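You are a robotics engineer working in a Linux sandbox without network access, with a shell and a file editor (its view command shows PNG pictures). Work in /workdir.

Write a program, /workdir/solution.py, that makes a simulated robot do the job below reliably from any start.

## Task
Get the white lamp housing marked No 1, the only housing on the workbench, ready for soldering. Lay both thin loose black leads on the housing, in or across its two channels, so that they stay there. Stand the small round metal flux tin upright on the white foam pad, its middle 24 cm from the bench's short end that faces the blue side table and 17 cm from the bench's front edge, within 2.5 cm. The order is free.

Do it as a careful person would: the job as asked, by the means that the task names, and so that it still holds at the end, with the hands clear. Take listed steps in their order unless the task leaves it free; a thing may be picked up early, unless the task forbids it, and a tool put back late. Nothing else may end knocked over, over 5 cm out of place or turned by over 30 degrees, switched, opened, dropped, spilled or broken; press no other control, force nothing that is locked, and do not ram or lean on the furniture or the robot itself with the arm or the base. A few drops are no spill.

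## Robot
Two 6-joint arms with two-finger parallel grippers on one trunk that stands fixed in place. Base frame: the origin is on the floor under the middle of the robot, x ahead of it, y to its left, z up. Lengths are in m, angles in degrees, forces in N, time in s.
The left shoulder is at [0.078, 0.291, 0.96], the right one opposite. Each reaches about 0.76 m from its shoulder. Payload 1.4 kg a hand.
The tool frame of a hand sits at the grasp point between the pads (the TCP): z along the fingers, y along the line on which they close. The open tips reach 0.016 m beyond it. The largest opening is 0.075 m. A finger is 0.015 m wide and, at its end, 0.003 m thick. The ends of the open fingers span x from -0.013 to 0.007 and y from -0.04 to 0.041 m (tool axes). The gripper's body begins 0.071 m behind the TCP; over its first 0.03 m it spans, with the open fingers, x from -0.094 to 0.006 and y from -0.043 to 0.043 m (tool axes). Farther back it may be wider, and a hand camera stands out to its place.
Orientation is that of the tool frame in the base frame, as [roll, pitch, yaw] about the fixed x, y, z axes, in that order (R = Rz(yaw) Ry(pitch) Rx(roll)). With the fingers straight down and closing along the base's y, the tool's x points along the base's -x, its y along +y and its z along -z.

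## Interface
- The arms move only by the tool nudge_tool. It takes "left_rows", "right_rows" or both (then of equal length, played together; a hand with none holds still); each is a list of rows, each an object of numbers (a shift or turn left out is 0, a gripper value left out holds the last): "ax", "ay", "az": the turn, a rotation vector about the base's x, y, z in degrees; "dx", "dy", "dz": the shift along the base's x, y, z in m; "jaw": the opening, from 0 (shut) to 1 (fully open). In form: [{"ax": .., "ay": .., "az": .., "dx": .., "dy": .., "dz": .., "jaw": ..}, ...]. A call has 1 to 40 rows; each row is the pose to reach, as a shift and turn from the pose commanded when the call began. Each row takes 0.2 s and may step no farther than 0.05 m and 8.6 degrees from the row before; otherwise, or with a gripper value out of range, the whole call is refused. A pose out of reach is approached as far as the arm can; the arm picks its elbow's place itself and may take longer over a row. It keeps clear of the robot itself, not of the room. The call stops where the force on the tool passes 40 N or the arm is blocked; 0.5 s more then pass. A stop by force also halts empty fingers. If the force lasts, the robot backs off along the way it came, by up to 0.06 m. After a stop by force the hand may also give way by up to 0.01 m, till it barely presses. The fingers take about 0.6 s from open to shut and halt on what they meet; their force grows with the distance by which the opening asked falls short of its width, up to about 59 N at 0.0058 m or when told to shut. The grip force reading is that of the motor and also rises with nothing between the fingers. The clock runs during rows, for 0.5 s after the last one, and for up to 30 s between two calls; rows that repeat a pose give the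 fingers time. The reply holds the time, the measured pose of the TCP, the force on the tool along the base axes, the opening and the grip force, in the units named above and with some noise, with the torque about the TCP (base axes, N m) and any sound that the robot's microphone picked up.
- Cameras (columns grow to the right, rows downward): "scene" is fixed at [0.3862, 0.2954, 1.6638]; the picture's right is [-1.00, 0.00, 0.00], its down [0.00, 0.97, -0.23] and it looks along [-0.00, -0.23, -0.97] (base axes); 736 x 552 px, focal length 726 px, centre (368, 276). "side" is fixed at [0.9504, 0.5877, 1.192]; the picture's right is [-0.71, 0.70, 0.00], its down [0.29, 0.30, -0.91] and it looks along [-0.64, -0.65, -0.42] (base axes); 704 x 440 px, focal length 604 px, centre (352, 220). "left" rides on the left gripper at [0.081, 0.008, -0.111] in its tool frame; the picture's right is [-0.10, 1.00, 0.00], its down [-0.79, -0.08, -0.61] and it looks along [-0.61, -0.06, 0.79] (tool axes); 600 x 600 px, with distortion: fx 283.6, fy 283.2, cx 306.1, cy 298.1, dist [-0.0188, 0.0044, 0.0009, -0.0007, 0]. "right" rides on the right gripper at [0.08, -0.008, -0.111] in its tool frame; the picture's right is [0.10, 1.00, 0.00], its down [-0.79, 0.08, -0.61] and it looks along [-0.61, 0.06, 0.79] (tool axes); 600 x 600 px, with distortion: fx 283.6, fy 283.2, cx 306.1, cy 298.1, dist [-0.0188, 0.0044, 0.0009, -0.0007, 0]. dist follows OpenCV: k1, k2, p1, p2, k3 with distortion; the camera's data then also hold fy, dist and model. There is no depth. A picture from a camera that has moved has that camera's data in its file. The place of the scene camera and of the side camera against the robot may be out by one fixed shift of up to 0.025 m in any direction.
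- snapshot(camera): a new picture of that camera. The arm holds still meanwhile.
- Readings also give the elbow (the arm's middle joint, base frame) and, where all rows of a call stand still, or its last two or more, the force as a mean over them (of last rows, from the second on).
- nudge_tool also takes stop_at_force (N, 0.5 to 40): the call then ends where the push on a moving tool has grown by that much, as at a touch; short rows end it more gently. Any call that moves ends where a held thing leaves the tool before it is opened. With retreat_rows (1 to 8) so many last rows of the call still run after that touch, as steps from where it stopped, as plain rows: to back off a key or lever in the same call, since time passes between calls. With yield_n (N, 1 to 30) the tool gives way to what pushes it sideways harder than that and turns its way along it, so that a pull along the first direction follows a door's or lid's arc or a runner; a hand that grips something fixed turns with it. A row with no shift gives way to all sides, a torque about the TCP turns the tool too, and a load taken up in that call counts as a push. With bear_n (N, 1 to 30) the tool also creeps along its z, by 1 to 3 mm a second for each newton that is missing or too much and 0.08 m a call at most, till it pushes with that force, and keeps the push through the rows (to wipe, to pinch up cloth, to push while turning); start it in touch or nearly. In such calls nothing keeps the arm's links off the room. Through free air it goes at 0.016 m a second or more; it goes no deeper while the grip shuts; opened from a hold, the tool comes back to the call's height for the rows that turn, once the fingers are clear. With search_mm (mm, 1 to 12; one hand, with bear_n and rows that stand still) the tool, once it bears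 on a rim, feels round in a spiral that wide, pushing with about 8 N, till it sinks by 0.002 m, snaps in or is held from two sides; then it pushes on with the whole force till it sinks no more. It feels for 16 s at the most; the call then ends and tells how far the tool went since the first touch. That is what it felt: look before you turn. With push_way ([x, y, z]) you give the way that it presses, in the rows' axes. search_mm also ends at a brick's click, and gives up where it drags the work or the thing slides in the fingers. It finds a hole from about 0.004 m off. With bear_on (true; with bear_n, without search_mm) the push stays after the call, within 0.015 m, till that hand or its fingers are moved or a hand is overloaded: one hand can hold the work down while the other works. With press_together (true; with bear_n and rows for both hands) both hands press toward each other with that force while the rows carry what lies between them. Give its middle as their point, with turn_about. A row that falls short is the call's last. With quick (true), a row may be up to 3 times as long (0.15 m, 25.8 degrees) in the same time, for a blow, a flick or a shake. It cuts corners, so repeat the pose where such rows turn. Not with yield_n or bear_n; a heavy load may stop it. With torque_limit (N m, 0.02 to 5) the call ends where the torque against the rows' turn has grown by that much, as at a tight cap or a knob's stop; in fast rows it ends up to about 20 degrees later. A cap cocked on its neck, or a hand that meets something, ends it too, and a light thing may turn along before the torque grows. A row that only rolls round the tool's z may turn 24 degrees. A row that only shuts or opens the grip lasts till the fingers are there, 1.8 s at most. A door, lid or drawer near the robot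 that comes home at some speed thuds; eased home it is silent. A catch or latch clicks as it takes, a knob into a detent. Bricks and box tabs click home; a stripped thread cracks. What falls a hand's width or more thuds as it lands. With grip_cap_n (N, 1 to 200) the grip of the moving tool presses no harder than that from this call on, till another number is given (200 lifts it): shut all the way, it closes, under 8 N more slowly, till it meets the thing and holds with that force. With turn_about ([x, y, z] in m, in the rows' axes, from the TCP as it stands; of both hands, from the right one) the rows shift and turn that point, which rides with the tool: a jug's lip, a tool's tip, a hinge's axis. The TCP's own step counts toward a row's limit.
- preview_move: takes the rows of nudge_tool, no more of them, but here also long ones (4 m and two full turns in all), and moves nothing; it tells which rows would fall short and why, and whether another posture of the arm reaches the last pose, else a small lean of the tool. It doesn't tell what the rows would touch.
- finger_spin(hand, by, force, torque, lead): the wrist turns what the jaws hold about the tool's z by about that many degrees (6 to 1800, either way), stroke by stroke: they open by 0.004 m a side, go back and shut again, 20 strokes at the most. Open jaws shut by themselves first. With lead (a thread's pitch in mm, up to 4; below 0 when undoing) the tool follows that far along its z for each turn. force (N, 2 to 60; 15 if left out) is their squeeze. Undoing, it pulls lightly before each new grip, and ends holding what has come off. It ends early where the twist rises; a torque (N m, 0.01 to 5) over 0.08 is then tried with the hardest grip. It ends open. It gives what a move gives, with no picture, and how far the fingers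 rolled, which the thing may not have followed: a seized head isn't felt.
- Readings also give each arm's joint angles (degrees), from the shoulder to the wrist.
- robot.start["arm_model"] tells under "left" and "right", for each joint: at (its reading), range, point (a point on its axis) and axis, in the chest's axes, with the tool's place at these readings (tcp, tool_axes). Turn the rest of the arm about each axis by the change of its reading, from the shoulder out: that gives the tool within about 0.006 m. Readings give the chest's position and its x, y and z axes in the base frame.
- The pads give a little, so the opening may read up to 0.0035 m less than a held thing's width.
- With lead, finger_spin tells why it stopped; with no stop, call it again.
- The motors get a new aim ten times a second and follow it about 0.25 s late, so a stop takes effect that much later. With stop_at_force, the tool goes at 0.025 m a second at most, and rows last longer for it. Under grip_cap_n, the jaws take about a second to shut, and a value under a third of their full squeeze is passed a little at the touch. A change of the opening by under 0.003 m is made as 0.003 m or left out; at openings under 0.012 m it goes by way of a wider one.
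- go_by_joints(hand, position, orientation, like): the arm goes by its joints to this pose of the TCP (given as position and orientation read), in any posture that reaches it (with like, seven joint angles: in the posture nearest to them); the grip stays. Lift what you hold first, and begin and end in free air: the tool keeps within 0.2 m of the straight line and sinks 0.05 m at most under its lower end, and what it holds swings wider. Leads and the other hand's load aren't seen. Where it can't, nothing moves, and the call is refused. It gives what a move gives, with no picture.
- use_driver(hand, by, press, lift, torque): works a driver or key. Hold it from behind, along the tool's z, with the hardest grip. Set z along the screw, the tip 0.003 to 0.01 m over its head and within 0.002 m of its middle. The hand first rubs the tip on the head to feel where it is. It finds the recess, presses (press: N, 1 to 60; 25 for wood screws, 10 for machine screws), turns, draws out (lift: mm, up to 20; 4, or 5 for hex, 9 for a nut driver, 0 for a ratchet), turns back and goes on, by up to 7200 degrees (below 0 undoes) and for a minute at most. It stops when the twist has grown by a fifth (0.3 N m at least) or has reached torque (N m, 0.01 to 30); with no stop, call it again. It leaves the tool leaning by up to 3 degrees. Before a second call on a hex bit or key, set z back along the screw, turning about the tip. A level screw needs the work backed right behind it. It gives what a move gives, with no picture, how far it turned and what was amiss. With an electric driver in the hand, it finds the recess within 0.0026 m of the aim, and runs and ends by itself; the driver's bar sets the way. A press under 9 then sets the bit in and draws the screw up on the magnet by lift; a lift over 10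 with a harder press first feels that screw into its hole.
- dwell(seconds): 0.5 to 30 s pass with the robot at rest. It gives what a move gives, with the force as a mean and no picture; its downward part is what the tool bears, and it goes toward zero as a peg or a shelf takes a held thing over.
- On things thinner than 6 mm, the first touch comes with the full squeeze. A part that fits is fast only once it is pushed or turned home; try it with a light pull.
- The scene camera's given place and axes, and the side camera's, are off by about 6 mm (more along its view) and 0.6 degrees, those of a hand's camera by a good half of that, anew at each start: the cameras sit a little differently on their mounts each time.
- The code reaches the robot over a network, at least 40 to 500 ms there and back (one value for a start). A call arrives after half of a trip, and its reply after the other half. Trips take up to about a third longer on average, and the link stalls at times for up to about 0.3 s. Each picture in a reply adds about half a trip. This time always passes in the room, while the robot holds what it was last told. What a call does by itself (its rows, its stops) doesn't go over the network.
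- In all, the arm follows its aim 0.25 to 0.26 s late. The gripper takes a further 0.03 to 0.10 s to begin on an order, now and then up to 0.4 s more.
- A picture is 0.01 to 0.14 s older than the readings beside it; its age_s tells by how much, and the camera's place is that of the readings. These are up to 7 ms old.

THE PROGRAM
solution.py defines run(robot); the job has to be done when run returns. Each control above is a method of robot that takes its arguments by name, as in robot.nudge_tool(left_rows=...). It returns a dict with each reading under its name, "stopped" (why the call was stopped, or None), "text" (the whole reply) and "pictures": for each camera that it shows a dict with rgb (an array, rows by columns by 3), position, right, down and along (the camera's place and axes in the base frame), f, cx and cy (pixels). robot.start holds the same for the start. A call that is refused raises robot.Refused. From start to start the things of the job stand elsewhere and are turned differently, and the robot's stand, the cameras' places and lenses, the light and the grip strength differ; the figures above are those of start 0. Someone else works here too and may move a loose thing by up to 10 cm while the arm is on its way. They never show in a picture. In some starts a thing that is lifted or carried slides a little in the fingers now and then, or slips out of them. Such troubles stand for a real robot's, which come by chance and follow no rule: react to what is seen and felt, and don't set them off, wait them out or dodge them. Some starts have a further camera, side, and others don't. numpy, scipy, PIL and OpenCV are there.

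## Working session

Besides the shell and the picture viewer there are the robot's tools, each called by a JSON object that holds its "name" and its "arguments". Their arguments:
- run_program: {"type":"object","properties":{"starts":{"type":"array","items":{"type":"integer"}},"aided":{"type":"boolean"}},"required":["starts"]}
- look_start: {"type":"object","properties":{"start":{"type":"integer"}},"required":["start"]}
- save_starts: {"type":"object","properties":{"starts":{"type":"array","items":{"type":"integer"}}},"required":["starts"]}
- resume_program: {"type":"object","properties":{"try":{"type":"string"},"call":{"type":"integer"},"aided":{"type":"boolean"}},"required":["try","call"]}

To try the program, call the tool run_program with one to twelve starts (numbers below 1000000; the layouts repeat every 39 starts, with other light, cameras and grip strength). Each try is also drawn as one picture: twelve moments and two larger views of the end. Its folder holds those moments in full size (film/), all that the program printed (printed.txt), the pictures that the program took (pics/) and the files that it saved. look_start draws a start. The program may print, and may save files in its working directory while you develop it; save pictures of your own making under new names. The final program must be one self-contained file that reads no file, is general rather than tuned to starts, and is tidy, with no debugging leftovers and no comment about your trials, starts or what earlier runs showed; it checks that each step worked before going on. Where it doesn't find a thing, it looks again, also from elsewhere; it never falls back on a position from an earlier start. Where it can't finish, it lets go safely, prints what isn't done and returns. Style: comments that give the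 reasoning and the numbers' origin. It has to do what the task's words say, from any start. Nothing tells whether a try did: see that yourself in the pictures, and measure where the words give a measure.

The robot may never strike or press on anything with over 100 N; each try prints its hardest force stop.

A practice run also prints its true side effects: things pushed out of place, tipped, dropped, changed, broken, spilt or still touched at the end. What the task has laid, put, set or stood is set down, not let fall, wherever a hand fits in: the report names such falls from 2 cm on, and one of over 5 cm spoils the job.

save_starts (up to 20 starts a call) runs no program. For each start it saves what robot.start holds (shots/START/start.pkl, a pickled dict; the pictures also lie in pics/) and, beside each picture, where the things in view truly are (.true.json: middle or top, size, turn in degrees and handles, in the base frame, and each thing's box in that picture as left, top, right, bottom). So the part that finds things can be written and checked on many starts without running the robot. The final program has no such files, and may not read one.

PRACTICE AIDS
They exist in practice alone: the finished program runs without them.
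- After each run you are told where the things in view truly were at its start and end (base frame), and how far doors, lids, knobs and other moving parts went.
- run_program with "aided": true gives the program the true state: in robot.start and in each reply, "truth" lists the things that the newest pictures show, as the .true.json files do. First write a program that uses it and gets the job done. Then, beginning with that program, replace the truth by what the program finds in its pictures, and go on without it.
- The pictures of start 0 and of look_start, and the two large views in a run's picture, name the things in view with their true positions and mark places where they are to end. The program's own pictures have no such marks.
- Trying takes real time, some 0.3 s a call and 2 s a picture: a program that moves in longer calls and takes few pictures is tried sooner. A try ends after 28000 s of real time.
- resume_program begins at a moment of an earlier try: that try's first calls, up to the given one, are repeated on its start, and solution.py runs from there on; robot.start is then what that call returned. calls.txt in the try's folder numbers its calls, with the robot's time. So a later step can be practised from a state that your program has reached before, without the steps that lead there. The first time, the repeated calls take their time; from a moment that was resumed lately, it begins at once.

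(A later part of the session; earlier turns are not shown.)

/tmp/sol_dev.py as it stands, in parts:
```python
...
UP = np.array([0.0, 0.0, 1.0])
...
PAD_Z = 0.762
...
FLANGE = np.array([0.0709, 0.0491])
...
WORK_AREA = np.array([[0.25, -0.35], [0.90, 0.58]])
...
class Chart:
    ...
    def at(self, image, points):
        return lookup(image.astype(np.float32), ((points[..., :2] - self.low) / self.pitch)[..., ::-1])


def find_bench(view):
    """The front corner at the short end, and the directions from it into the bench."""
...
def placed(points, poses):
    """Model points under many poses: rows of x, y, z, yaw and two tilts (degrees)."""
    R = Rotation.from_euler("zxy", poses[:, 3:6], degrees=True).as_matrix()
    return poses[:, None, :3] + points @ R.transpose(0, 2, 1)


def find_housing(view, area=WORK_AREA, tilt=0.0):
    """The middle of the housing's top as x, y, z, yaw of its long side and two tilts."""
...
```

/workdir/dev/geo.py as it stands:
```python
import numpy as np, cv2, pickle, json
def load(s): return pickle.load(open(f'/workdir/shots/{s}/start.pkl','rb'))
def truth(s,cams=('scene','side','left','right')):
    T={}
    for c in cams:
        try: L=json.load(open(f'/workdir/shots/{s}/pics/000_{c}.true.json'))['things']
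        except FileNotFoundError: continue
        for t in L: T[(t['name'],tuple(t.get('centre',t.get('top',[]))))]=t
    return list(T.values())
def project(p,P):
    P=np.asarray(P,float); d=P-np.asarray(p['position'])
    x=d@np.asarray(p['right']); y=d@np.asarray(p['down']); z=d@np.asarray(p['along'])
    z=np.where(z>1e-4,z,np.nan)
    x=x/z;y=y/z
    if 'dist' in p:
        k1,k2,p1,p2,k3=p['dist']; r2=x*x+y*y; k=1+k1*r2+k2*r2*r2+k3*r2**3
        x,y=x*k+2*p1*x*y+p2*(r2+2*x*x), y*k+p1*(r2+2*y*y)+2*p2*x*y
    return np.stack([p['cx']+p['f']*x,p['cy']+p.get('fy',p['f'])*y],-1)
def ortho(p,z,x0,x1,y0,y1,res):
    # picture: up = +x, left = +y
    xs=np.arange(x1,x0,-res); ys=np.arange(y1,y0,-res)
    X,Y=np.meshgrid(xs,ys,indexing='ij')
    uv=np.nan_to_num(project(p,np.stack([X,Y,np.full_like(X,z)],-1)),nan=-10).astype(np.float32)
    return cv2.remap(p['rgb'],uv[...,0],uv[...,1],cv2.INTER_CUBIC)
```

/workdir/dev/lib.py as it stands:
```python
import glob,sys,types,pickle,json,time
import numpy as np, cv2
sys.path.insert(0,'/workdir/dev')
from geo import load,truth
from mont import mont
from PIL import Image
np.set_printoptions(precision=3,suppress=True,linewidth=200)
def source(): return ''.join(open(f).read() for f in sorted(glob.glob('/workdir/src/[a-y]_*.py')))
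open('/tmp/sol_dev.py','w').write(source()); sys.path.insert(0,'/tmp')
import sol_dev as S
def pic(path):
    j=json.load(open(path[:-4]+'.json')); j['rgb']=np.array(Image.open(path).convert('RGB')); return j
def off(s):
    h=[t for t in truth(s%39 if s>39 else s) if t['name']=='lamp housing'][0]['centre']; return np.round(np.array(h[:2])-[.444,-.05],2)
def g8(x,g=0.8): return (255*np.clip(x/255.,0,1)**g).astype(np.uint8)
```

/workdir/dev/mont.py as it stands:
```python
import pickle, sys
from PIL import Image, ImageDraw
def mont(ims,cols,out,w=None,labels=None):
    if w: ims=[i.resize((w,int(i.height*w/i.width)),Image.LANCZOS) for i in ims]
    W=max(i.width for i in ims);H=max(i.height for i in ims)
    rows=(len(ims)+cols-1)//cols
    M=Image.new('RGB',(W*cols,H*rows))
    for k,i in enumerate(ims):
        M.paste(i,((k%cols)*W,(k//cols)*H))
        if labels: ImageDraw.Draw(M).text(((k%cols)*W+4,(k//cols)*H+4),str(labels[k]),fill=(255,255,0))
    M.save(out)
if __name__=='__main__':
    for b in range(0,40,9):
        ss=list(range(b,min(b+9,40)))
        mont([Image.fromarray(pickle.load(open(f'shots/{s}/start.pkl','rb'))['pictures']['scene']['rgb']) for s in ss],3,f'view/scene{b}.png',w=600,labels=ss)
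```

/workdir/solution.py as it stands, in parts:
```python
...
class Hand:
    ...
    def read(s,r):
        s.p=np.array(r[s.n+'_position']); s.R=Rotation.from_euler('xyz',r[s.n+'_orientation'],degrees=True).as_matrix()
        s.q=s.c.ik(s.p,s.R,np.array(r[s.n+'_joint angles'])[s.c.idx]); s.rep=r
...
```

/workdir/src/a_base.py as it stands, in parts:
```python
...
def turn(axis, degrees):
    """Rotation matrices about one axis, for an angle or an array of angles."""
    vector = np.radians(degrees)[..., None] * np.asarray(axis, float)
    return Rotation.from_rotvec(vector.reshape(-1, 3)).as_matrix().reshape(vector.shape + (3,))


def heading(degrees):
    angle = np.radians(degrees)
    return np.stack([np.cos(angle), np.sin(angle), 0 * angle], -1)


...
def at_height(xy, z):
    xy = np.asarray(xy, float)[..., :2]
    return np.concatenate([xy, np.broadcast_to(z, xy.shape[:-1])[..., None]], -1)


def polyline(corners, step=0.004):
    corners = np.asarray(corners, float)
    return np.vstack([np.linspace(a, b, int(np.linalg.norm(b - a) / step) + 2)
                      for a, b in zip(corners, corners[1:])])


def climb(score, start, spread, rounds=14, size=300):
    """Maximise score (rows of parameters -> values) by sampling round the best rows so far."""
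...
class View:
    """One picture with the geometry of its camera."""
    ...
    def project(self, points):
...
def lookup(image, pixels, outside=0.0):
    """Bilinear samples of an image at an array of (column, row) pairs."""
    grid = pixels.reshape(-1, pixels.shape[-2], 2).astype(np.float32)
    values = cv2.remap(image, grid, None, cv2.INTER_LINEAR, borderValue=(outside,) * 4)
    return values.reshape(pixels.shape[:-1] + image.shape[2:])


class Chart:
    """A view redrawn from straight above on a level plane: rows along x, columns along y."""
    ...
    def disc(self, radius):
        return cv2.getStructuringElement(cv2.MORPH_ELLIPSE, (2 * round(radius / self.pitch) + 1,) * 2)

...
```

```bash
cd /workdir; cat > src/c_leads.py <<'E'


def find_cable(view, area=WORK_AREA):
    """Points of the iron's yellow cable."""
    chart = Chart(view, PAD_Z + 0.005, area, 0.002)
    tone = chart.tone(chart.rgb)
    yellow = (tone[..., 1] - tone[..., 2] > 0.55) & (tone[..., 0] - tone[..., 1] < 0.3) & (tone[..., 1] > -0.7)
    broad = cv2.dilate(cv2.erode(np.uint8(yellow), chart.disc(0.008)), chart.disc(0.014))
    return chart.xy[yellow & chart.seen & (broad == 0)]


def trace(chart, ridge, middle, yaw, bend):
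    """Follow a dark line from a rough arc to both of its ends; gives its points and their strength."""
    run, aside = np.arange(-0.13, 0.131, 0.002), np.arange(-0.04, 0.0401, 0.001)
    arc = middle + run[:, None] * heading(yaw)[:2] + (bend * run ** 2 / 2)[:, None] * heading(yaw + 90)[:2]
    grid = arc[:, None] + aside[:, None] * heading(yaw + 90)[:2]
    gain = chart.at(ridge, grid) - 0.3
    centre = len(run) // 2
    halves = []
    for part in (gain[centre:], gain[centre::-1]):
        total, choices = np.zeros(len(aside)), []
        for row in part[::-1]:
            options = np.stack([np.zeros_like(total), np.roll(total, 1) - 0.25, total, np.roll(total, -1) - 0.25])
            choices.append(options.argmax(0))
            total = row + options.max(0)
        halves.append((total, choices[::-1]))
    first = np.argmax(halves[0][0] + halves[1][0] - 100 * (np.abs(aside) > 0.005))
    cells = []
    for sign, (_, choices) in zip((1, -1), halves):
        column = first
        for k, choice in enumerate(choices):
            cells.append((centre + sign * k, column))
            if choice[column] == 0:
                break
            column = (column + choice[column] - 2) % len(aside)
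    rows, columns = np.array(sorted(set(cells))).T
    if len(rows) < 10:
        return None, 0.0
    offset = np.polyval(np.polyfit(run[rows], aside[columns], 4), run[rows])
    return arc[rows] + offset[:, None] * heading(yaw + 90)[:2], gain[rows, columns].mean() + 0.3


def find_leads(view, area, z, allowed):
    """Centre lines of the thin black leads, the clearest first."""
    chart = Chart(view, z, area)
    tone = chart.tone(chart.matt)
    green = cv2.GaussianBlur(tone[..., 1], (0, 0), 0.7)
    ground = cv2.morphologyEx(green, cv2.MORPH_CLOSE, chart.disc(0.007))
    ridge = np.clip((ground - green - 0.15) / 0.45, 0, 1) * np.clip((-0.55 - green) / 0.3, 0, 1)
    ridge *= (ground > -1.15) & ndimage.binary_erosion(chart.seen, iterations=3) & allowed(chart.xy)
    find_leads.dbg = chart, ridge.copy(), []
    run, leads = np.linspace(-0.05, 0.05, 26), []
    arcs = list(itertools.product(range(0, 180, 5), (-6, -3, 0, 3, 6)))
    for _ in range(5):
        broad = cv2.dilate(ridge, chart.disc(0.002))
        seeds = chart.xy[::2, ::2][ridge[::2, ::2] > 0.5]
        if not len(seeds):
            break
        best = (0.0,)
        for yaw, bend in arcs:
            shape = run[:, None] * heading(yaw)[:2] + (bend * run ** 2 / 2)[:, None] * heading(yaw + 90)[:2]
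            cover = chart.at(broad, seeds[:, None] + shape).mean(1)
            best = max(best, (cover.max(), cover.argmax(), yaw, bend))
        if best[0] < 0.55:
            break
        line, strength = trace(chart, ridge, seeds[best[1]], *best[2:])
        if line is None:
            break
        length = np.linalg.norm(np.diff(line, axis=0), axis=1).sum()
        find_leads.dbg[2].append((round(float(best[0]),2),round(float(strength),2),round(float(length),3),round(float(np.median(chart.at(green,line[None]))),2),round(float(np.median(chart.at(ground,line[None]))),2)))
        if 0.09 < length < 0.19:
            leads.append(line)
        near = np.zeros(ridge.shape, np.uint8)
        cv2.polylines(near, [np.int32((line - chart.low)[:, ::-1] / chart.pitch)], False, 1, 9)
        ridge[near > 0] = 0
    return leads


def within_housing(housing, points, margin=0.0):
    local = (points[..., :2] - housing[:2]) @ turn(UP, housing[3])[:2, :2]
    return (np.abs(local) < FLANGE + margin).all(-1)
E
cat > /tmp/a.py <<'E'
import sys; sys.path.insert(0,'dev')
from lib import *
ims=[]
for s in range(40):
    p=load(s)['pictures']['scene']; o=off(s); v=S.View(p); h=S.find_housing(v)
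    if s==13: continue
    v=S.View(p,np.array([0,0,S.HOUSING_Z-h[2]])); b=S.find_bench(v)
    t=time.time()
    def ok(xy):
        top=v.position[:2]+(xy-v.position[:2])*(v.position[2]-S.HOUSING_Z)/(v.position[2]-0.766)
        return ((xy-b[0])@b[1]>0.012)&((xy-b[0])@b[2]>0.0)&~S.within_housing(h,top,0.002)
    L=S.find_leads(v,S.WORK_AREA,0.766,ok); chart,ridge,info=S.find_leads.dbg
    T=[np.array(t['centre'][:2]) for t in truth(s) if t['name']=='connector lead']; sh=h[:2]-o-[.444,-.05]
    print(s,[(int(1000*min(np.linalg.norm(l[len(l)//2]-sh-c) for c in T)),)for l in L],info,round(time.time()-t,1))
    im=g8(chart.rgb); im[...,2]=np.where(ridge>0.5,255,im[...,2])
    for c in S.find_cable(v): im[tuple(np.int32((c-chart.low)/chart.pitch+.5))]=(255,0,255)
    for l in L: cv2.polylines(im,[np.int32((l-chart.low)[:,::-1]/chart.pitch+.5)],False,(0,255,0),1)
    x0,y0=np.int32((b[0]-chart.low)*1000); ims.append(Image.fromarray(im[x0-5:x0+400,max(0,y0-690):y0+10]))
pickle.dump(ims,open('/tmp/ims.pkl','wb'))
mont([ims[i] for i in (0,1,3,7,9,14,20,23,24)],3,'view/a.png',w=600)
E
python3 /tmp/a.py
```

```text
0 [(5,), (8,), (166,), (267,)] [(1.0, 0.97, 0.127, -1.29, -0.15), (1.0, 0.97, 0.136, -1.26, -0.04), (0.88, 0.85, 0.094, -1.46, -0.72), (0.66, 0.98, 0.063, -1.46, -0.54), (0.65, 0.69, 0.102, -1.3, -0.82)] 1.2
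1 [(4,), (11,), (130,), (251,)] [(1.0, 0.91, 0.114, -1.04, -0.1), (1.0, 0.89, 0.131, -1.07, -0.13), (0.7, 0.69, 0.166, -1.35, -1.02), (0.66, 0.99, 0.062, -1.42, -0.51), (0.63, 0.71, 0.098, -1.23, -0.77)] 1.0
2 [(6,), (10,), (161,), (266,)] [(1.0, 0.95, 0.114, -1.06, -0.15), (1.0, 0.92, 0.142, -1.0, -0.06), (0.94, 0.88, 0.104, -1.39, -0.56), (0.78, 0.82, 0.104, -1.27, -0.75), (0.66, 0.99, 0.063, -1.4, -0.56)] 1.2
3 [(12,), (3,), (257,), (326,), (217,)] [(1.0, 0.99, 0.144, -1.47, -0.08), (1.0, 0.99, 0.131, -1.42, -0.16), (0.82, 0.45, 0.09, -1.15, -0.88), (0.77, 0.64, 0.184, -1.17, -0.69), (0.74, 0.74, 0.139, -1.59, -0.82)] 1.3
4 [(3,), (10,)] [(1.0, 0.99, 0.131, -1.54, -0.2), (1.0, 0.99, 0.146, -1.61, -0.1), (0.81, 0.46, 0.086, -1.34, -0.97), (0.74, 0.48, 0.074, -1.42, -0.99), (0.72, 0.98, 0.056, -1.61, -0.71)] 1.1
5 [(4,), (10,), (231,), (264,)] [(1.0, 0.96, 0.125, -1.15, -0.18), (1.0, 0.93, 0.141, -1.11, -0.05), (0.71, 0.7, 0.137, -1.37, -0.84), (0.71, 0.99, 0.066, -1.7, -0.94), (0.67, 0.5, 0.096, -1.49, -1.13)] 1.1
6 [(15,), (10,), (338,)] [(1.0, 0.87, 0.167, -1.43, -0.17), (1.0, 0.99, 0.145, -1.4, -0.04), (0.78, 0.63, 0.093, -1.01, -0.49), (0.71, 0.39, 0.084, -1.31, -1.12), (0.68, 0.91, 0.068, -1.56, -0.62)] 1.5
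7 [(1,), (22,), (102,), (310,)] [(1.0, 0.86, 0.127, -0.96, -0.18), (0.99, 0.91, 0.12, -0.96, -0.13), (0.71, 0.63, 0.147, -1.27, -1.04), (0.66, 0.87, 0.069, -1.22, -0.54), (0.6, 0.42, 0.115, -0.87, -0.5)] 1.0
8 [(9,), (14,)] [(1.0, 0.98, 0.109, -1.13, -0.14), (1.0, 0.94, 0.14, -1.09, -0.07), (0.65, 1.0, 0.06, -1.42, -0.47)] 0.7
9 [(12,), (5,), (223,), (200,)] [(1.0, 0.97, 0.143, -1.34, -0.03), (1.0, 0.97, 0.13, -0.96, -0.11), (0.77, 0.43, 0.086, -1.15, -0.95), (0.74, 0.63, 0.144, -1.42, -0.92), (0.69, 0.59, 0.14, -1.21, -0.95)] 1.1
10 [(12,), (15,)] [(1.0, 0.95, 0.108, -1.04, -0.1), (0.98, 0.87, 0.123, -0.93, -0.03), (0.7, 0.88, 0.058, -1.36, -0.74), (0.66, 0.97, 0.064, -1.45, -0.49)] 0.9
11 [(6,), (13,), (179,)] [(1.0, 0.98, 0.123, -1.2, -0.16), (1.0, 0.9, 0.135, -1.06, -0.05), (0.69, 0.9, 0.07, -1.34, -0.57), (0.59, 0.55, 0.137, -1.12, -0.87)] 0.9
12 [(4,), (15,)] [(1.0, 0.98, 0.13, -1.25, -0.15), (1.0, 0.99, 0.144, -1.33, -0.05), (0.68, 0.8, 0.064, -0.93, -0.03)] 0.7
14 [(14,), (7,), (170,), (292,)] [(1.0, 0.93, 0.143, -1.21, -0.07), (0.99, 0.94, 0.102, -1.2, -0.1), (0.76, 0.62, 0.167, -1.37, -0.99), (0.65, 0.7, 0.095, -1.31, -0.79), (0.65, 0.98, 0.062, -1.46, -0.53)] 1.0
15 [(14,), (8,), (192,)] [(1.0, 0.88, 0.125, -0.93, -0.11), (0.99, 0.88, 0.112, -0.94, -0.12), (0.7, 0.66, 0.127, -1.51, -1.02), (0.65, 0.98, 0.062, -1.29, -0.47)] 1.0
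16 [(2,), (14,)] [(1.0, 0.96, 0.127, -1.33, -0.21), (1.0, 0.91, 0.145, -1.28, -0.13)] 0.5
17 [(14,), (5,)] [(1.0, 0.94, 0.141, -1.22, -0.08), (1.0, 0.98, 0.12, -1.27, -0.11), (0.7, 0.75, 0.08, -1.47, -0.87), (0.68, 0.99, 0.064, -1.45, -0.51)] 0.9
18 [(1,), (14,)] [(1.0, 1.0, 0.129, -1.4, -0.19), (1.0, 0.95, 0.142, -1.38, -0.09), (0.57, 0.9, 0.04, -0.96, -0.02)] 0.8
19 [(12,), (6,), (410,)] [(1.0, 0.92, 0.138, -1.03, -0.13), (1.0, 0.96, 0.107, -1.01, -0.11), (0.65, 1.0, 0.06, -1.45, -0.55), (0.59, 0.46, 0.083, -0.96, -0.58), (0.58, 0.46, 0.09, -0.95, -0.59)] 1.0
20 [(16,), (10,), (172,), (277,)] [(1.0, 0.9, 0.131, -1.02, -0.06), (0.99, 0.9, 0.117, -0.99, -0.09), (0.81, 0.79, 0.092, -1.35, -0.65), (0.66, 0.99, 0.063, -1.36, -0.48), (0.61, 0.65, 0.104, -1.2, -0.72)] 1.3
21 [(12,)] [(1.0, 0.96, 0.112, -1.05, -0.19), (0.74, 0.94, 0.068, -0.98, -0.1), (0.65, 0.97, 0.062, -1.36, -0.53), (0.57, 0.92, 0.056, -1.56, -0.98)] 1.1
22 [(2,), (14,)] [(1.0, 0.92, 0.125, -1.24, -0.14), (1.0, 0.95, 0.143, -1.37, -0.03), (0.68, 0.93, 0.067, -1.58, -0.46), (0.61, 0.93, 0.06, -1.55, -0.92), (0.59, 0.81, 0.048, -0.95, -0.1)] 1.4
23 [(20,), (9,)] [(0.97, 0.79, 0.129, -0.83, -0.06), (0.96, 0.88, 0.109, -0.91, -0.16), (0.68, 0.91, 0.067, -1.22, -0.59), (0.63, 0.96, 0.061, -1.67, -1.03)] 1.1
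24 [(18,), (10,), (123,), (247,)] [(1.0, 0.97, 0.131, -1.04, -0.07), (0.96, 0.91, 0.11, -1.04, -0.13), (0.92, 0.88, 0.1, -1.41, -0.58), (0.74, 0.75, 0.102, -1.23, -0.7), (0.66, 0.91, 0.067, -1.3, -0.55)] 1.3
25 [(2,), (12,), (271,), (302,), (251,)] [(1.0, 1.0, 0.133, -1.43, -0.16), (1.0, 0.99, 0.148, -1.55, -0.05), (0.8, 0.43, 0.099, -1.25, -1.01), (0.73, 0.64, 0.11, -1.57, -1.04), (0.69, 0.64, 0.139, -1.68, -0.94)] 1.5
26 [(7,), (14,)] [(1.0, 0.95, 0.121, -1.23, -0.12), (1.0, 0.96, 0.13, -1.2, -0.02), (0.72, 0.4, 0.086, -1.25, -1.05), (0.67, 0.99, 0.062, -1.53, -0.86), (0.67, 0.99, 0.063, -1.41, -0.49)] 1.4
27 [(15,), (1,)] [(1.0, 1.0, 0.142, -1.5, -0.11), (1.0, 0.99, 0.129, -1.4, -0.17), (0.62, 0.78, 0.054, -1.36, -0.88), (0.6, 0.79, 0.06, -0.93, -0.01), (0.6, 0.97, 0.056, -1.49, -0.82)] 1.1
28 [(15,), (3,)] [(1.0, 0.98, 0.143, -1.32, -0.18), (1.0, 0.97, 0.127, -1.41, -0.14), (0.66, 0.88, 0.068, -1.46, -0.64), (0.6, 0.71, 0.06, -0.86, -0.07)] 1.2
29 [(16,), (7,)] [(1.0, 0.91, 0.135, -0.95, -0.13), (1.0, 0.94, 0.119, -1.08, -0.21), (0.65, 1.0, 0.06, -1.39, -0.49)] 1.0
30 [(5,), (14,)] [(1.0, 0.99, 0.127, -1.3, -0.16), (1.0, 0.97, 0.14, -1.36, -0.07), (0.65, 0.99, 0.062, -1.44, -0.5)] 1.1
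31 [(3,), (9,)] [(1.0, 0.93, 0.127, -1.07, -0.14), (0.97, 0.84, 0.136, -0.97, -0.04), (0.59, 0.93, 0.058, -1.53, -0.92), (0.57, 0.77, 0.049, -1.47, -1.03), (0.55, 0.41, 0.024, -1.43, -1.15)] 1.0
32 [(15,), (3,), (243,), (377,), (124,)] [(1.0, 0.95, 0.141, -1.22, -0.04), (1.0, 0.96, 0.129, -1.23, -0.16), (0.79, 0.86, 0.104, -1.2, -0.74), (0.74, 0.56, 0.115, -0.92, -0.49), (0.73, 0.67, 0.156, -1.28, -0.98)] 1.6
33 [(15,), (3,)] [(1.0, 0.95, 0.131, -1.15, -0.04), (1.0, 0.96, 0.121, -1.19, -0.15), (0.61, 0.92, 0.059, -1.46, -0.88), (0.58, 0.96, 0.054, -1.41, -0.38)] 1.0
34 [(11,), (4,), (148,)] [(1.0, 0.98, 0.144, -1.55, -0.04), (1.0, 0.99, 0.127, -1.74, -0.16), (0.71, 0.61, 0.172, -1.35, -1.02), (0.69, 0.82, 0.064, -1.08, -0.09), (0.67, 0.92, 0.066, -1.7, -0.53)] 1.7
35 [(1,), (15,)] [(1.0, 0.97, 0.125, -1.18, -0.13), (1.0, 0.95, 0.131, -1.18, -0.04)] 0.7
36 [(4,), (8,)] [(1.0, 0.97, 0.123, -1.17, -0.15), (1.0, 0.93, 0.141, -1.16, -0.04), (0.66, 0.9, 0.066, -1.33, -0.55), (0.61, 0.95, 0.056, -1.67, -1.05), (0.59, 0.63, 0.09, -1.28, -0.86)] 1.2
37 [(18,), (12,), (384,)] [(1.0, 0.94, 0.112, -0.95, -0.05), (0.98, 0.92, 0.106, -1.01, -0.09), (0.79, 0.61, 0.189, -1.0, -0.53), (0.69, 0.91, 0.068, -1.56, -0.93), (0.66, 0.9, 0.067, -1.22, -0.51)] 1.3
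38 [(15,), (1,)] [(1.0, 0.94, 0.144, -1.25, -0.05), (1.0, 0.97, 0.125, -1.27, -0.13), (0.66, 1.0, 0.062, -1.49, -0.54)] 1.0
39 [(0,), (12,), (141,)] [(1.0, 0.97, 0.127, -1.27, -0.05), (1.0, 0.97, 0.141, -1.38, -0.05), (0.67, 0.58, 0.16, -1.34, -0.97), (0.65, 0.99, 0.062, -1.51, -0.47)] 1.2
```

View /workdir/view/a.png

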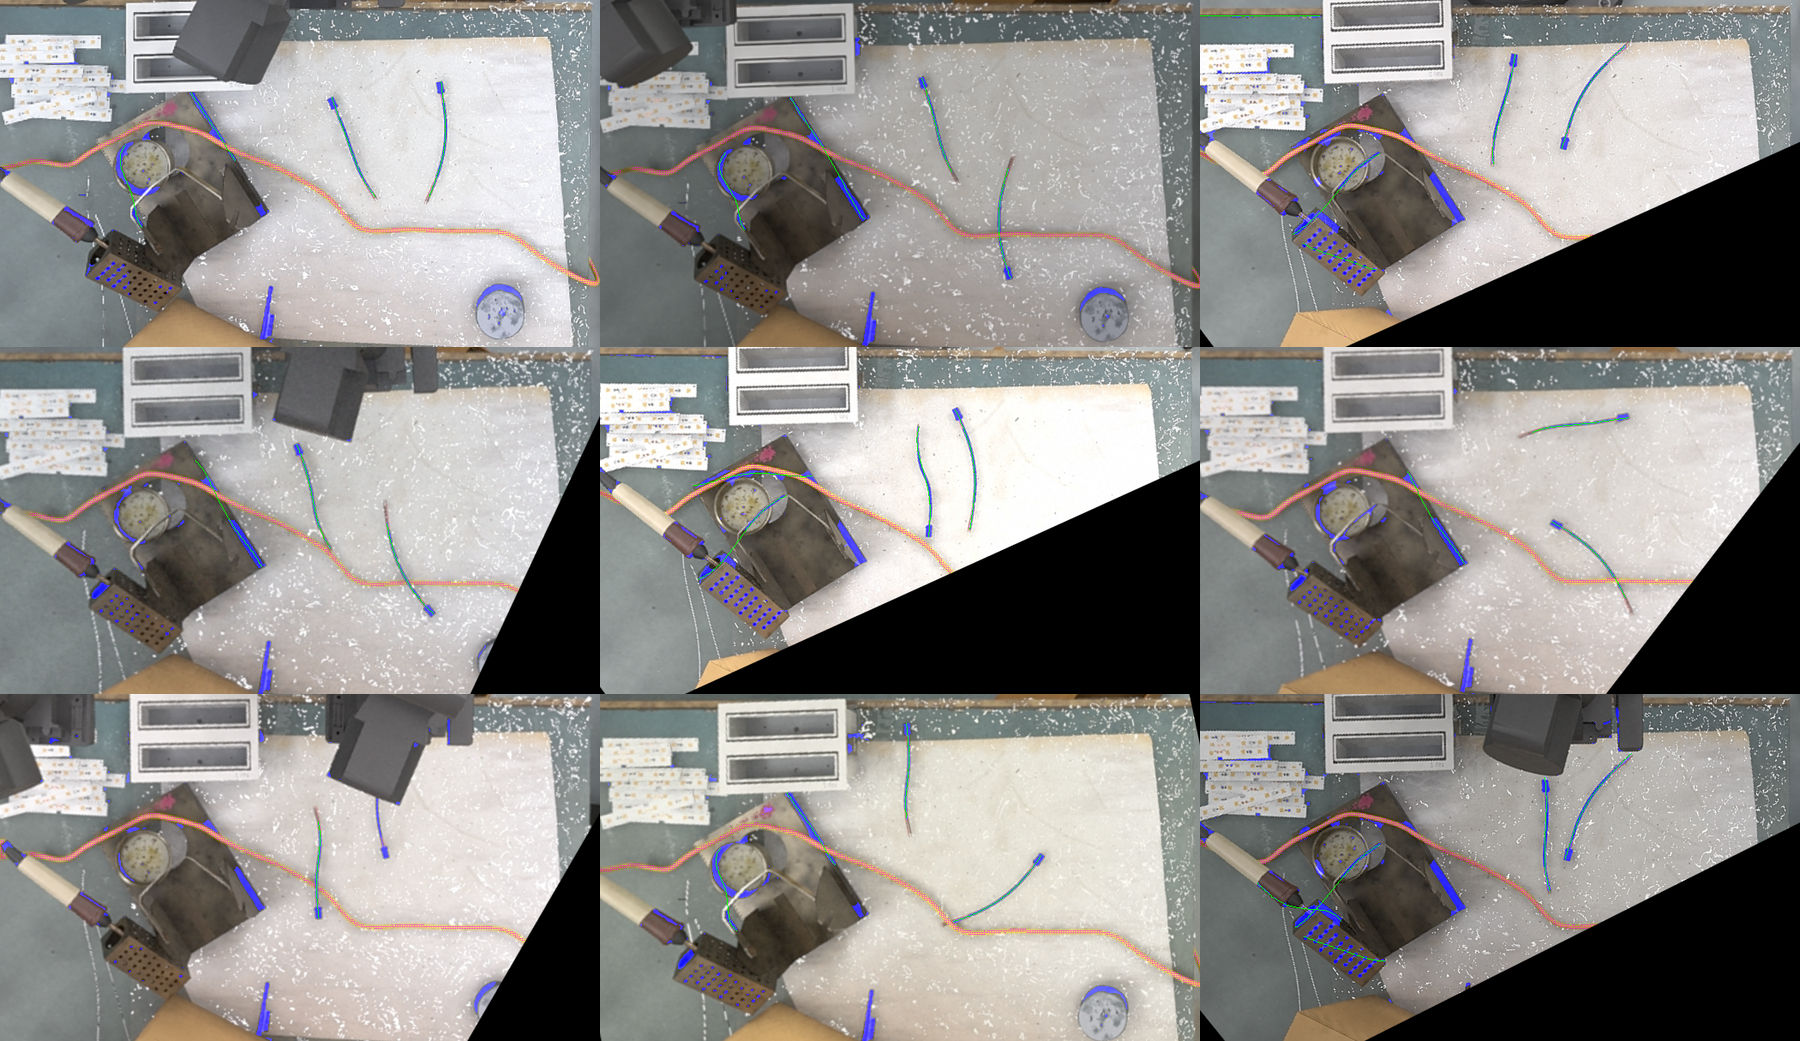

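```bash
cd /workdir; cat > src/d_tin.py <<'E'


PLATE = np.array([0.087, 0.0605])
PLATE_Z = 0.772
STAND_RODS = [
    (0.004, [(0.051, -0.038, 0.83), (-0.003, -0.038, 0.83), (-0.012, -0.004, 0.83), (-0.014, 0.03, 0.83), (0.05, 0.05, 0.815)]),
    (0.006, [(0.011, 0.051, 0.772), (0.063, 0.052, 0.845), (0.085, 0.051, 0.772), (0.045, 0.051, 0.80)]),
    (0.006, [(0.008, -0.041, 0.772), (0.053, -0.041, 0.855), (0.085, -0.041, 0.772), (0.045, -0.041, 0.80)]),
    (0.024, [(0.031, -0.066, 0.862), (0.098, -0.050, 0.82)]),
    (0.013, [(0.013, -0.068, 0.86), (-0.009, -0.074, 0.863), (-0.097, -0.105, 0.876), (-0.125, -0.112, 0.879)]),
    (0.004, [(-0.125, -0.112, 0.875), (-0.097, -0.113, 0.80), (-0.087, -0.11, 0.77)])]
TIN_RADIUS, TIN_HEIGHT, FLUX_DEPTH = 0.031, 0.023, 0.011


def find_stand(view):
    """The soldering stand's pose, from its dark, warm-coloured plate and the iron's cream handle."""
    chart = Chart(view, PLATE_Z, pitch=0.002)
    tone = chart.tone(cv2.GaussianBlur(view.rgb, (0, 0), 1.0))
    warm = tone[..., 0] - tone[..., 2]
    dark = np.float32((warm > 0.0) & (tone[..., 1] < -0.8) | (tone[..., 1] < -1.4)) * (1 - view.hidden)
    cream = np.float32((warm > 0.1) & (warm < 0.55) & (tone[..., 1] > -0.6))
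    corners = np.array([[1, 1], [1, -1], [-1, -1], [-1, 1], [1, 1]])
    parts = [(1.0, dark, at_height(polyline(corners * (PLATE - 0.005), 0.01), PLATE_Z)),
             (-1.0, dark, at_height(polyline(corners * (PLATE + 0.006), 0.01), PLATE_Z)),
             (0.4, dark, polyline(STAND_RODS[3][1])),
             (0.4, cream, polyline([(-0.04, -0.085, 0.868), (-0.09, -0.102, 0.875)]))]
    mass = cv2.blur(lookup(dark, view.project(at_height(chart.xy, PLATE_Z))), (50, 50))
    mass *= cv2.dilate(np.float32(chart.tone(chart.matt)[..., 1] > -0.3), chart.disc(0.08))
    find_stand.dbg = dark, cream

    def score(rows):
        poses = np.c_[rows[:, :2], 0 * rows[:, 2], rows[:, 2], 0 * rows[:, :2]]
        return sum(weight * lookup(image, view.project(placed(points, poses))).mean(1) for weight, image, points in parts)

    middle = chart.xy.reshape(-1, 2)[mass.argmax()]
    pose, value = max((climb(score, np.r_[middle, yaw], [0.025, 0.025, 25], size=150) for yaw in range(0, 360, 60)),
                      key=lambda found: found[1])
    find_stand.v = value
    return np.r_[pose[:2], 0, pose[2], 0, 0] if value > 0.8 else None
E
cat > /tmp/a.py <<'E'
import sys; sys.path.insert(0,'dev')
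from lib import *
ims=[];C={}
for s in range(40):
    p=load(s)['pictures']['scene']; o=off(s); v=S.View(p); h=S.find_housing(v)
    if s==13: continue
    sh=np.r_[o+[.444,-.05],S.HOUSING_Z]-h[:3]; C[s]=sh; v=S.View(p,sh)
    t=time.time(); st=S.find_stand(v)
    print(s,None if st is None else np.r_[(st[:2]-o-[.6008,-.07])*1000,st[3]].round(),round(S.find_stand.v,2),end=' | ')
    c=np.array([.582,-.109])+o; ch=S.Chart(v,0.795,[c-.06,c+.06],0.0006); ims.append(Image.fromarray(g8(ch.rgb,0.7)))
pickle.dump(C,open('dev/shifts.pkl','wb'))
mont(ims,8,'view/a.png')
E
python3 /tmp/a.py
```

```text
0 [ 0. -2. 31.] 1.41 | 1 [-1.  1. 33.] 1.41 | 2 [-3.  5. 35.] 1.28 | 3 [-3. -2. 32.] 1.59 | 4 [-3. -2. 32.] 1.59 | 5 [-2. -2. 32.] 1.58 | 6 [-3. -3. 31.] 1.63 | 7 [-3. -1. 31.] 1.56 | 8 [ 23. 524.  -0.] 0.94 | 9 [-3. -4. 32.] 1.58 | 10 [-18. 622.  -3.] 1.05 | 11 [-2. -3. 31.] 1.55 | 12 [-4. -2. 33.] 1.43 | 14 [-1.  1. 32.] 1.41 | 15 [-3. -3. 30.] 1.61 | 16 [-262.  201.  141.] 0.98 | 17 [-1. -2. 33.] 1.16 | 18 [-3. -2. 32.] 1.19 | 19 [-160.  394.   -3.] 0.8 | 20 [-289.  292.   76.] 0.91 | 21 [-3. -4. 31.] 1.64 | 22 [-2. -2. 33.] 1.63 | 23 [-3. -4. 31.] 1.63 | 24 [ 1.  3. 32.] 1.33 | 25 [-3. -3. 31.] 1.63 | 26 [-2. -1. 33.] 1.6 | 27 [ -3.  -3. 391.] 1.51 | 28 [  6. 559. 273.] 0.85 | 29 [-2. -5. 32.] 1.62 | 30 [-86. 544. 133.] 0.95 | 31 [-3. -5. 31.] 1.66 | 32 [ 3.  0. 32.] 1.44 | 33 [-3. -2. 32.] 1.63 | 34 [-2. -1. 31.] 1.57 | 35 [-2. -3. 32.] 1.53 | 36 [-3. -3. 31.] 1.6 | 37 [-3. -1. 31.] 1.61 | 38 [-3. -2. 33.] 1.61 | 39 [-125.  581.  270.] 0.91 | 
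```

View /workdir/view/a.png

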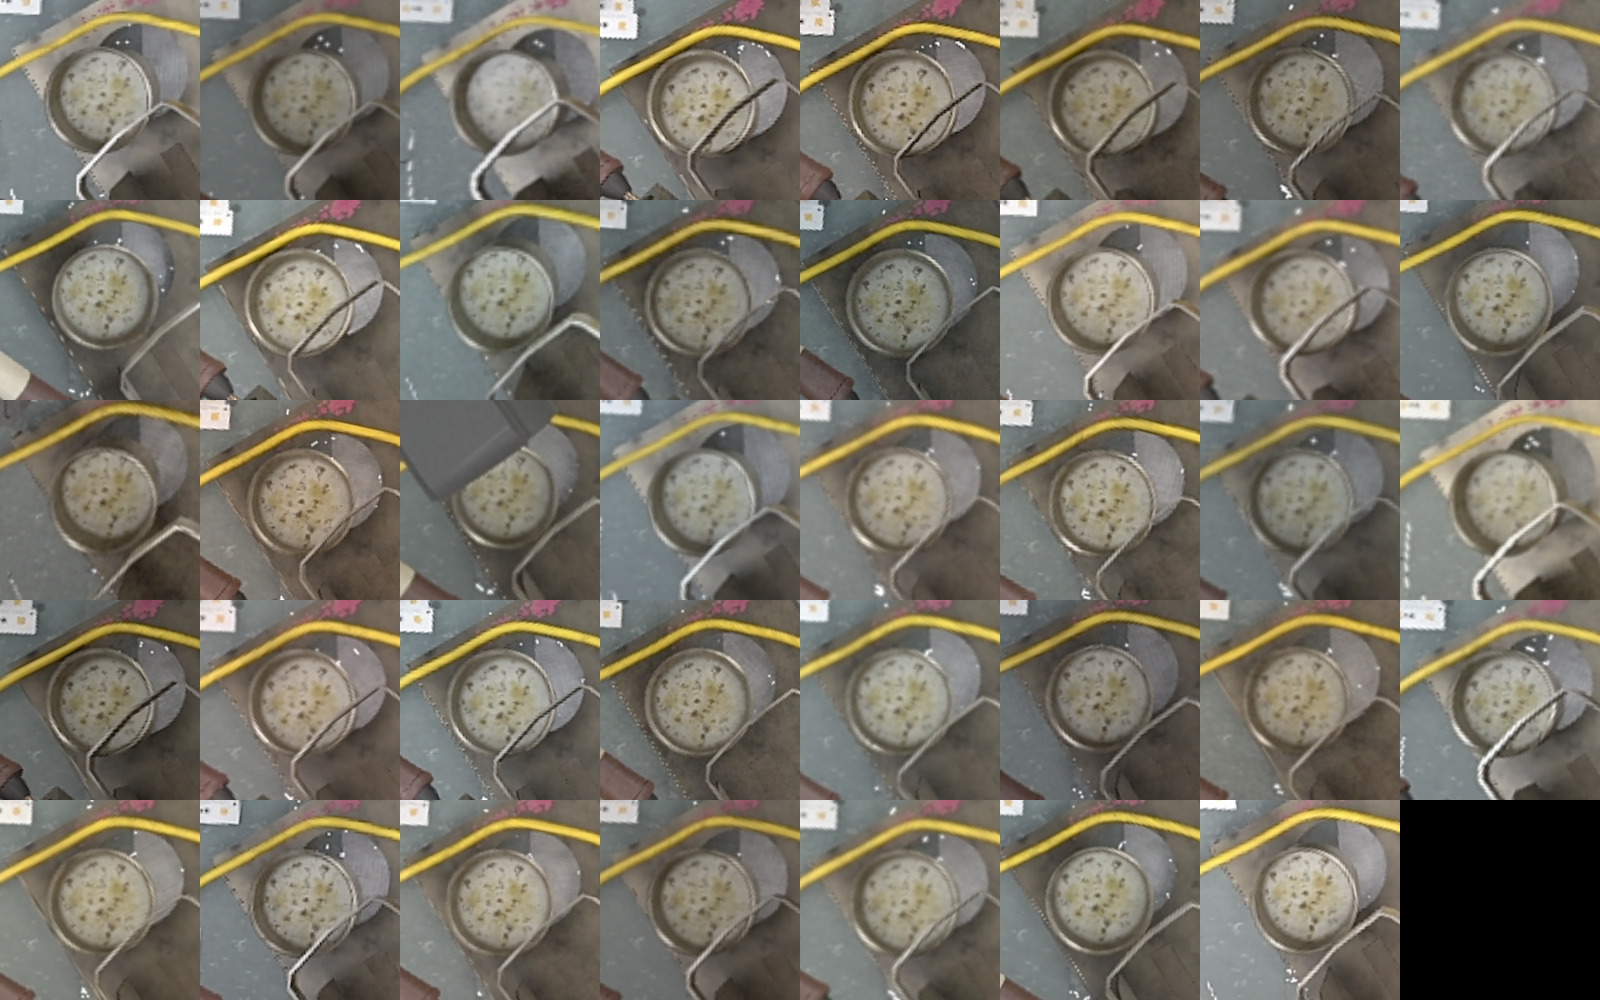

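```bash
cd /workdir; python3 - <<'E'
s=open('src/d_tin.py').read()
s=s.replace("def find_stand(view):","def find_stand(view, bench):").replace("    mass *= cv2.dilate(","    mass *= on_bench(bench, chart.xy, 0.08) * cv2.dilate(")
s=s.replace("value > 0.8 else","value > 1.0 else")
s+='''

def on_bench(bench, points, margin):
    corner, inward, along = bench
    return ((points[..., :2] - corner) @ inward > margin) & ((points[..., :2] - corner) @ along > margin)


def fit_tin(view, rim, spread):
    """Pose of the tin's rim near a guess, from the bright rim, the flux's edge and the foot."""
    radial = heading(np.arange(0, 360, 6.0))

    def flanks(radius, depth, width):
        """Points on a circle of the tin, and beside it as the camera sees it: inside and outside."""
        circle = radius * radial - depth * UP
        normal = np.cross(np.cross(UP, radial), view.position - rim - circle)
        normal *= width / np.linalg.norm(normal, axis=1, keepdims=True)
        return circle, circle - normal, circle + normal

    toward = (view.position - rim) / (view.position - rim)[2]
    near = radial @ toward[:3] > 0.15 * np.linalg.norm(toward[:2]) + 0.05
    lip = flanks(TIN_RADIUS, 0.001, 0.0023)
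    flux = flanks(TIN_RADIUS - 0.0025, FLUX_DEPTH, 0.0015)
    open_to_view = np.linalg.norm((flux[1] - flux[1][:, 2:] * toward)[:, :2], axis=1) < TIN_RADIUS - 0.003
    foot = flanks(TIN_RADIUS - 0.001, TIN_HEIGHT, 0.0015)
    groups = [*lip, flux[1][open_to_view], flux[2][open_to_view], foot[1][near], foot[2][near]]
    points, cuts = np.vstack(groups), np.cumsum([len(group) for group in groups])[:-1]
    shade = view.shade()

    def score(rows):
        values = lookup(shade, view.project(placed(points, np.insert(rows, 3, 0, axis=1))))
        top, inner, outer, paste, wall, side, ground = np.split(values, cuts, axis=1)
        terms = [np.maximum(top - inner, 0), np.abs(top - outer), paste - wall, 0.6 * np.abs(side - ground)]
        return np.tanh(3 * np.hstack(terms)).mean(1)

    found, value = climb(score, np.r_[rim, 0, 0], spread, rounds=18)
    return np.insert(found, 3, 0), value


def find_tin(view, area, z):
    """The rim's middle: a patch of pale yellow as wide as the flux, inside a tin's outline."""
    chart = Chart(view, z - FLUX_DEPTH, area, 0.002)
    tone = chart.tone(cv2.GaussianBlur(chart.rgb, (0, 0), 1.0))
    yellow = tone[..., 1] - tone[..., 2]
    flux = np.clip((yellow - 0.03) / 0.1, 0, 1) * (yellow < 0.6) * (tone[..., 0] - tone[..., 1] < 0.13)
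    flux = cv2.blur(np.float32(flux * (tone[..., 1] > -1.05) * chart.seen), (5, 5))
    ring = heading(np.arange(0, 360, 45.0))[:, :2]
    inside = np.sort([chart.at(flux, chart.xy + 0.014 * way) for way in ring], axis=0)[:5].mean(0)
    fit = inside - 0.6 * np.mean([chart.at(flux, chart.xy + 0.042 * way) for way in ring], axis=0)
    found = []
    for _ in range(3):
        middle = chart.xy.reshape(-1, 2)[fit.argmax()]
        if fit.max() > 0.2:
            pose, value = fit_tin(view, np.r_[middle, z], [0.003, 0.003, 0.002, 0, 0])
            found.append((value, fit.max(), pose[:3]))
        fit[np.linalg.norm(chart.xy - middle, axis=-1) < 0.05] = 0
    find_tin.dbg = [(round(float(a),2),round(float(b),2)) for a,b,c in found]
    value, _, rim = max(found, key=lambda f: f[0], default=(0, 0, None))
    return rim if value > 0.25 else None
'''
open('src/d_tin.py','w').write(s)
E
cat > /tmp/a.py <<'E'
import sys; sys.path.insert(0,'dev')
from lib import *
C=pickle.load(open('dev/shifts.pkl','rb'))
for s in C:
    p=load(s)['pictures']['scene']; o=off(s); v=S.View(p,C[s]); b=S.find_bench(v)
    t=time.time(); st=S.find_stand(v,b); tin=S.find_tin(v,S.WORK_AREA,0.795)
    print(s,None if st is None else np.r_[(st[:2]-o-[.6008,-.07])*1000,st[3]].round(),round(S.find_stand.v,2),None if tin is None else ((tin-np.r_[o,0]-[.582,-.109,.795])*1000).round(),S.find_tin.dbg,round(time.time()-t,1))
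E
python3 /tmp/a.py
cat > /tmp/b.py <<'E'
import sys; sys.path.insert(0,'dev')
from lib import *
L=[(f,[.582,-.109,.79]) for f in sorted(glob.glob('runs/005_start0/pics/*right.png'))[1:]+sorted(glob.glob('runs/008_start0/pics/*right.png'))[:2]]+[(f,[.549,.106,.78]) for f in sorted(glob.glob('runs/008_start0/pics/*right.png'))[-2:]]
ims=[]
for f,c in L:
    v=S.View(pic(f)); x,val=S.fit_tin(v,np.array(c),[.005,.005,.004,2.5,2.5]); print(f[-13:],(x[:3]-c)*1000,x[4:],val)
    u,w=v.project(x[:3]); k=3; M=np.array([[k,0,250-k*u],[0,k,180-k*w]]); im=g8(cv2.warpAffine(v.rgb,M,(500,380),flags=cv2.INTER_CUBIC),0.7)
    for rr,z,col in ((0.031,-0.001,(255,0,0)),(0.0285,-0.011,(0,255,0)),(0.030,-0.023,(0,255,255))):
        for a in v.project(S.placed(S.heading(np.arange(0,360,10.))*rr+[0,0,z],x[None])[0]): cv2.circle(im,tuple(np.round(M@[*a,1]).astype(int)),1,col,-1)
    ims.append(Image.fromarray(im))
mont(ims,4,'view/a.png')
E
python3 /tmp/b.py
```

```text
0 [ 0. -2. 31.] 1.41 [ 1. -3. -4.] [(0.53, 0.73), (0.21, 0.43), (0.17, 0.43)] 1.4
1 [-1.  1. 33.] 1.41 [-0.  2.  5.] [(0.52, 0.84), (0.13, 0.53), (0.25, 0.4)] 1.4
2 [-3.  5. 35.] 1.28 [102. -25.  15.] [(0.37, 0.79), (0.12, 0.57), (0.22, 0.48)] 1.3
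3 [-3. -2. 32.] 1.59 [ 2.  0. -0.] [(0.64, 0.92), (0.08, 0.5), (0.19, 0.44)] 1.3
4 [-3. -2. 32.] 1.59 [3. 4. 9.] [(0.62, 0.93), (0.15, 0.61), (0.23, 0.48)] 1.2
5 [-2. -2. 32.] 1.58 [3. 3. 7.] [(0.57, 0.9), (0.19, 0.54), (0.23, 0.52)] 1.3
6 [-3. -3. 31.] 1.63 [0. 1. 4.] [(0.51, 0.93), (0.14, 0.62), (0.23, 0.44)] 1.4
7 [-3. -1. 31.] 1.56 [  1.  -8. -20.] [(0.46, 0.86), (0.13, 0.77), (0.19, 0.37)] 1.4
8 [-1. -1. 31.] 1.62 [  2.   4. -17.] [(0.6, 0.89), (0.24, 0.75), (0.23, 0.68)] 1.3
9 [-3. -4. 32.] 1.58 [2. 1. 7.] [(0.63, 0.93), (0.1, 0.67), (0.16, 0.46)] 1.3
10 [ 0. -2. 32.] 1.4 [-2.  1.  5.] [(0.52, 0.88), (0.13, 0.6), (0.24, 0.46)] 1.0
11 [-2. -3. 31.] 1.55 [ 1.  2. 12.] [(0.51, 0.97), (0.31, 0.75), (0.15, 0.69)] 0.9
12 [-4. -2. 33.] 1.43 [ 1. -0. -4.] [(0.6, 0.96), (0.14, 0.61), (0.16, 0.29)] 0.9
14 [-1.  1. 32.] 1.41 [-1.  1.  4.] [(0.53, 0.81), (0.17, 0.45), (0.24, 0.45)] 0.9
15 [-3. -3. 30.] 1.61 [ -1. -12. -27.] [(0.49, 0.84), (0.13, 0.67), (0.08, 0.44)] 0.9
16 [-1. -3. 31.] 1.63 [-2.  1. 10.] [(0.52, 0.97), (0.24, 0.73), (0.22, 0.56)] 0.9
17 [-1. -2. 33.] 1.16 [ 3. -0. -4.] [(0.53, 0.92), (0.25, 0.54), (0.15, 0.47)] 1.0
18 [-3. -2. 32.] 1.19 [ 1.  3. 10.] [(0.58, 0.92), (0.16, 0.59), (0.16, 0.44)] 0.9
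19 None 0.8 [  0.   2. -12.] [(0.44, 0.97), (0.21, 0.48), (0.26, 0.36)] 1.0
20 [ 3.  2. 32.] 1.39 [1. 1. 2.] [(0.53, 0.75), (0.24, 0.46), (0.25, 0.46)] 1.0
21 [-3. -4. 31.] 1.64 [-1.  2. 12.] [(0.44, 0.94), (0.18, 0.55), (0.23, 0.31)] 1.0
22 [-2. -2. 33.] 1.63 [ 1.  4. 11.] [(0.56, 0.94), (0.14, 0.6), (0.23, 0.33)] 1.0
23 [-3. -4. 31.] 1.63 [  2.  -4. -13.] [(0.45, 0.88), (0.11, 0.68), (0.23, 0.37)] 1.0
24 [ 1.  3. 32.] 1.33 [ 2. -4. -9.] [(0.22, 0.64), (0.25, 0.6), (0.55, 0.58)] 1.2
25 [-3. -3. 31.] 1.63 [1. 1. 3.] [(0.64, 0.91), (0.2, 0.61), (0.23, 0.49)] 1.2
26 [-2. -1. 33.] 1.6 [1. 2. 4.] [(0.56, 0.92), (0.13, 0.58), (0.19, 0.52)] 1.1
27 [ -3.  -3. 391.] 1.51 [2. 2. 6.] [(0.59, 0.92), (0.23, 0.54), (0.15, 0.51)] 0.9
28 [-1. -5. 32.] 1.6 [ 1. -1. -5.] [(0.62, 0.95), (0.19, 0.58), (0.1, 0.32)] 1.0
29 [-2. -5. 32.] 1.62 [-1.  2. 11.] [(0.48, 0.95), (0.25, 0.54), (0.22, 0.34)] 1.0
30 [-2. -5. 31.] 1.63 [-2.  1.  6.] [(0.56, 0.96), (0.2, 0.68), (0.3, 0.63)] 1.0
31 [-3. -5. 31.] 1.66 [-1.  1. 13.] [(0.47, 0.93), (0.14, 0.54), (0.16, 0.42)] 1.0
32 [ 3.  0. 32.] 1.44 [2. 3. 4.] [(0.54, 0.79), (0.12, 0.67), (0.17, 0.62)] 1.0
33 [-3. -2. 32.] 1.63 [ 0.  4. 10.] [(0.53, 0.94), (0.2, 0.56), (0.13, 0.51)] 1.0
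34 [-2. -1. 31.] 1.57 [1. 4. 6.] [(0.51, 0.86), (0.13, 0.45), (0.23, 0.43)] 1.0
35 [-2. -3. 32.] 1.53 [ 1.  2. 11.] [(0.56, 0.93), (0.23, 0.59), (0.19, 0.55)] 1.0
36 [-3. -3. 31.] 1.6 [  2.  -4. -14.] [(0.49, 0.9), (0.12, 0.5), (0.24, 0.41)] 1.0
37 [-3. -1. 31.] 1.61 [2. 3. 5.] [(0.45, 0.92), (0.12, 0.65), (0.15, 0.58)] 0.9
38 [-3. -2. 33.] 1.61 [-1. -0.  4.] [(0.59, 0.95), (0.18, 0.48), (0.27, 0.38)] 1.0
39 [-1.  3. 30.] 1.45 [ 3.  0. -6.] [(0.54, 0.84), (0.29, 0.75), (0.31, 0.54)] 1.4
081_right.png [-8.979  1.73  -1.457] [0.705 4.435] 0.66466224
083_right.png [-5.697  0.868 -1.897] [0.763 3.85 ] 0.6755633
086_right.png [-4.282 -0.496 -2.287] [1.091 3.805] 0.7114992
088_right.png [-2.712  0.429 -2.369] [1.219 3.711] 0.714144
091_right.png [-3.16  -0.756 -2.299] [1.065 3.78 ] 0.70140004
095_right.png [ 2.649  3.68  -3.44 ] [2.214 3.981] 0.7514116
120_right.png [-6.031  1.077  1.941] [2.149 4.35 ] 0.76739866
122_right.png [-2.244 -0.522  1.493] [2.494 5.099] 0.64161193
```

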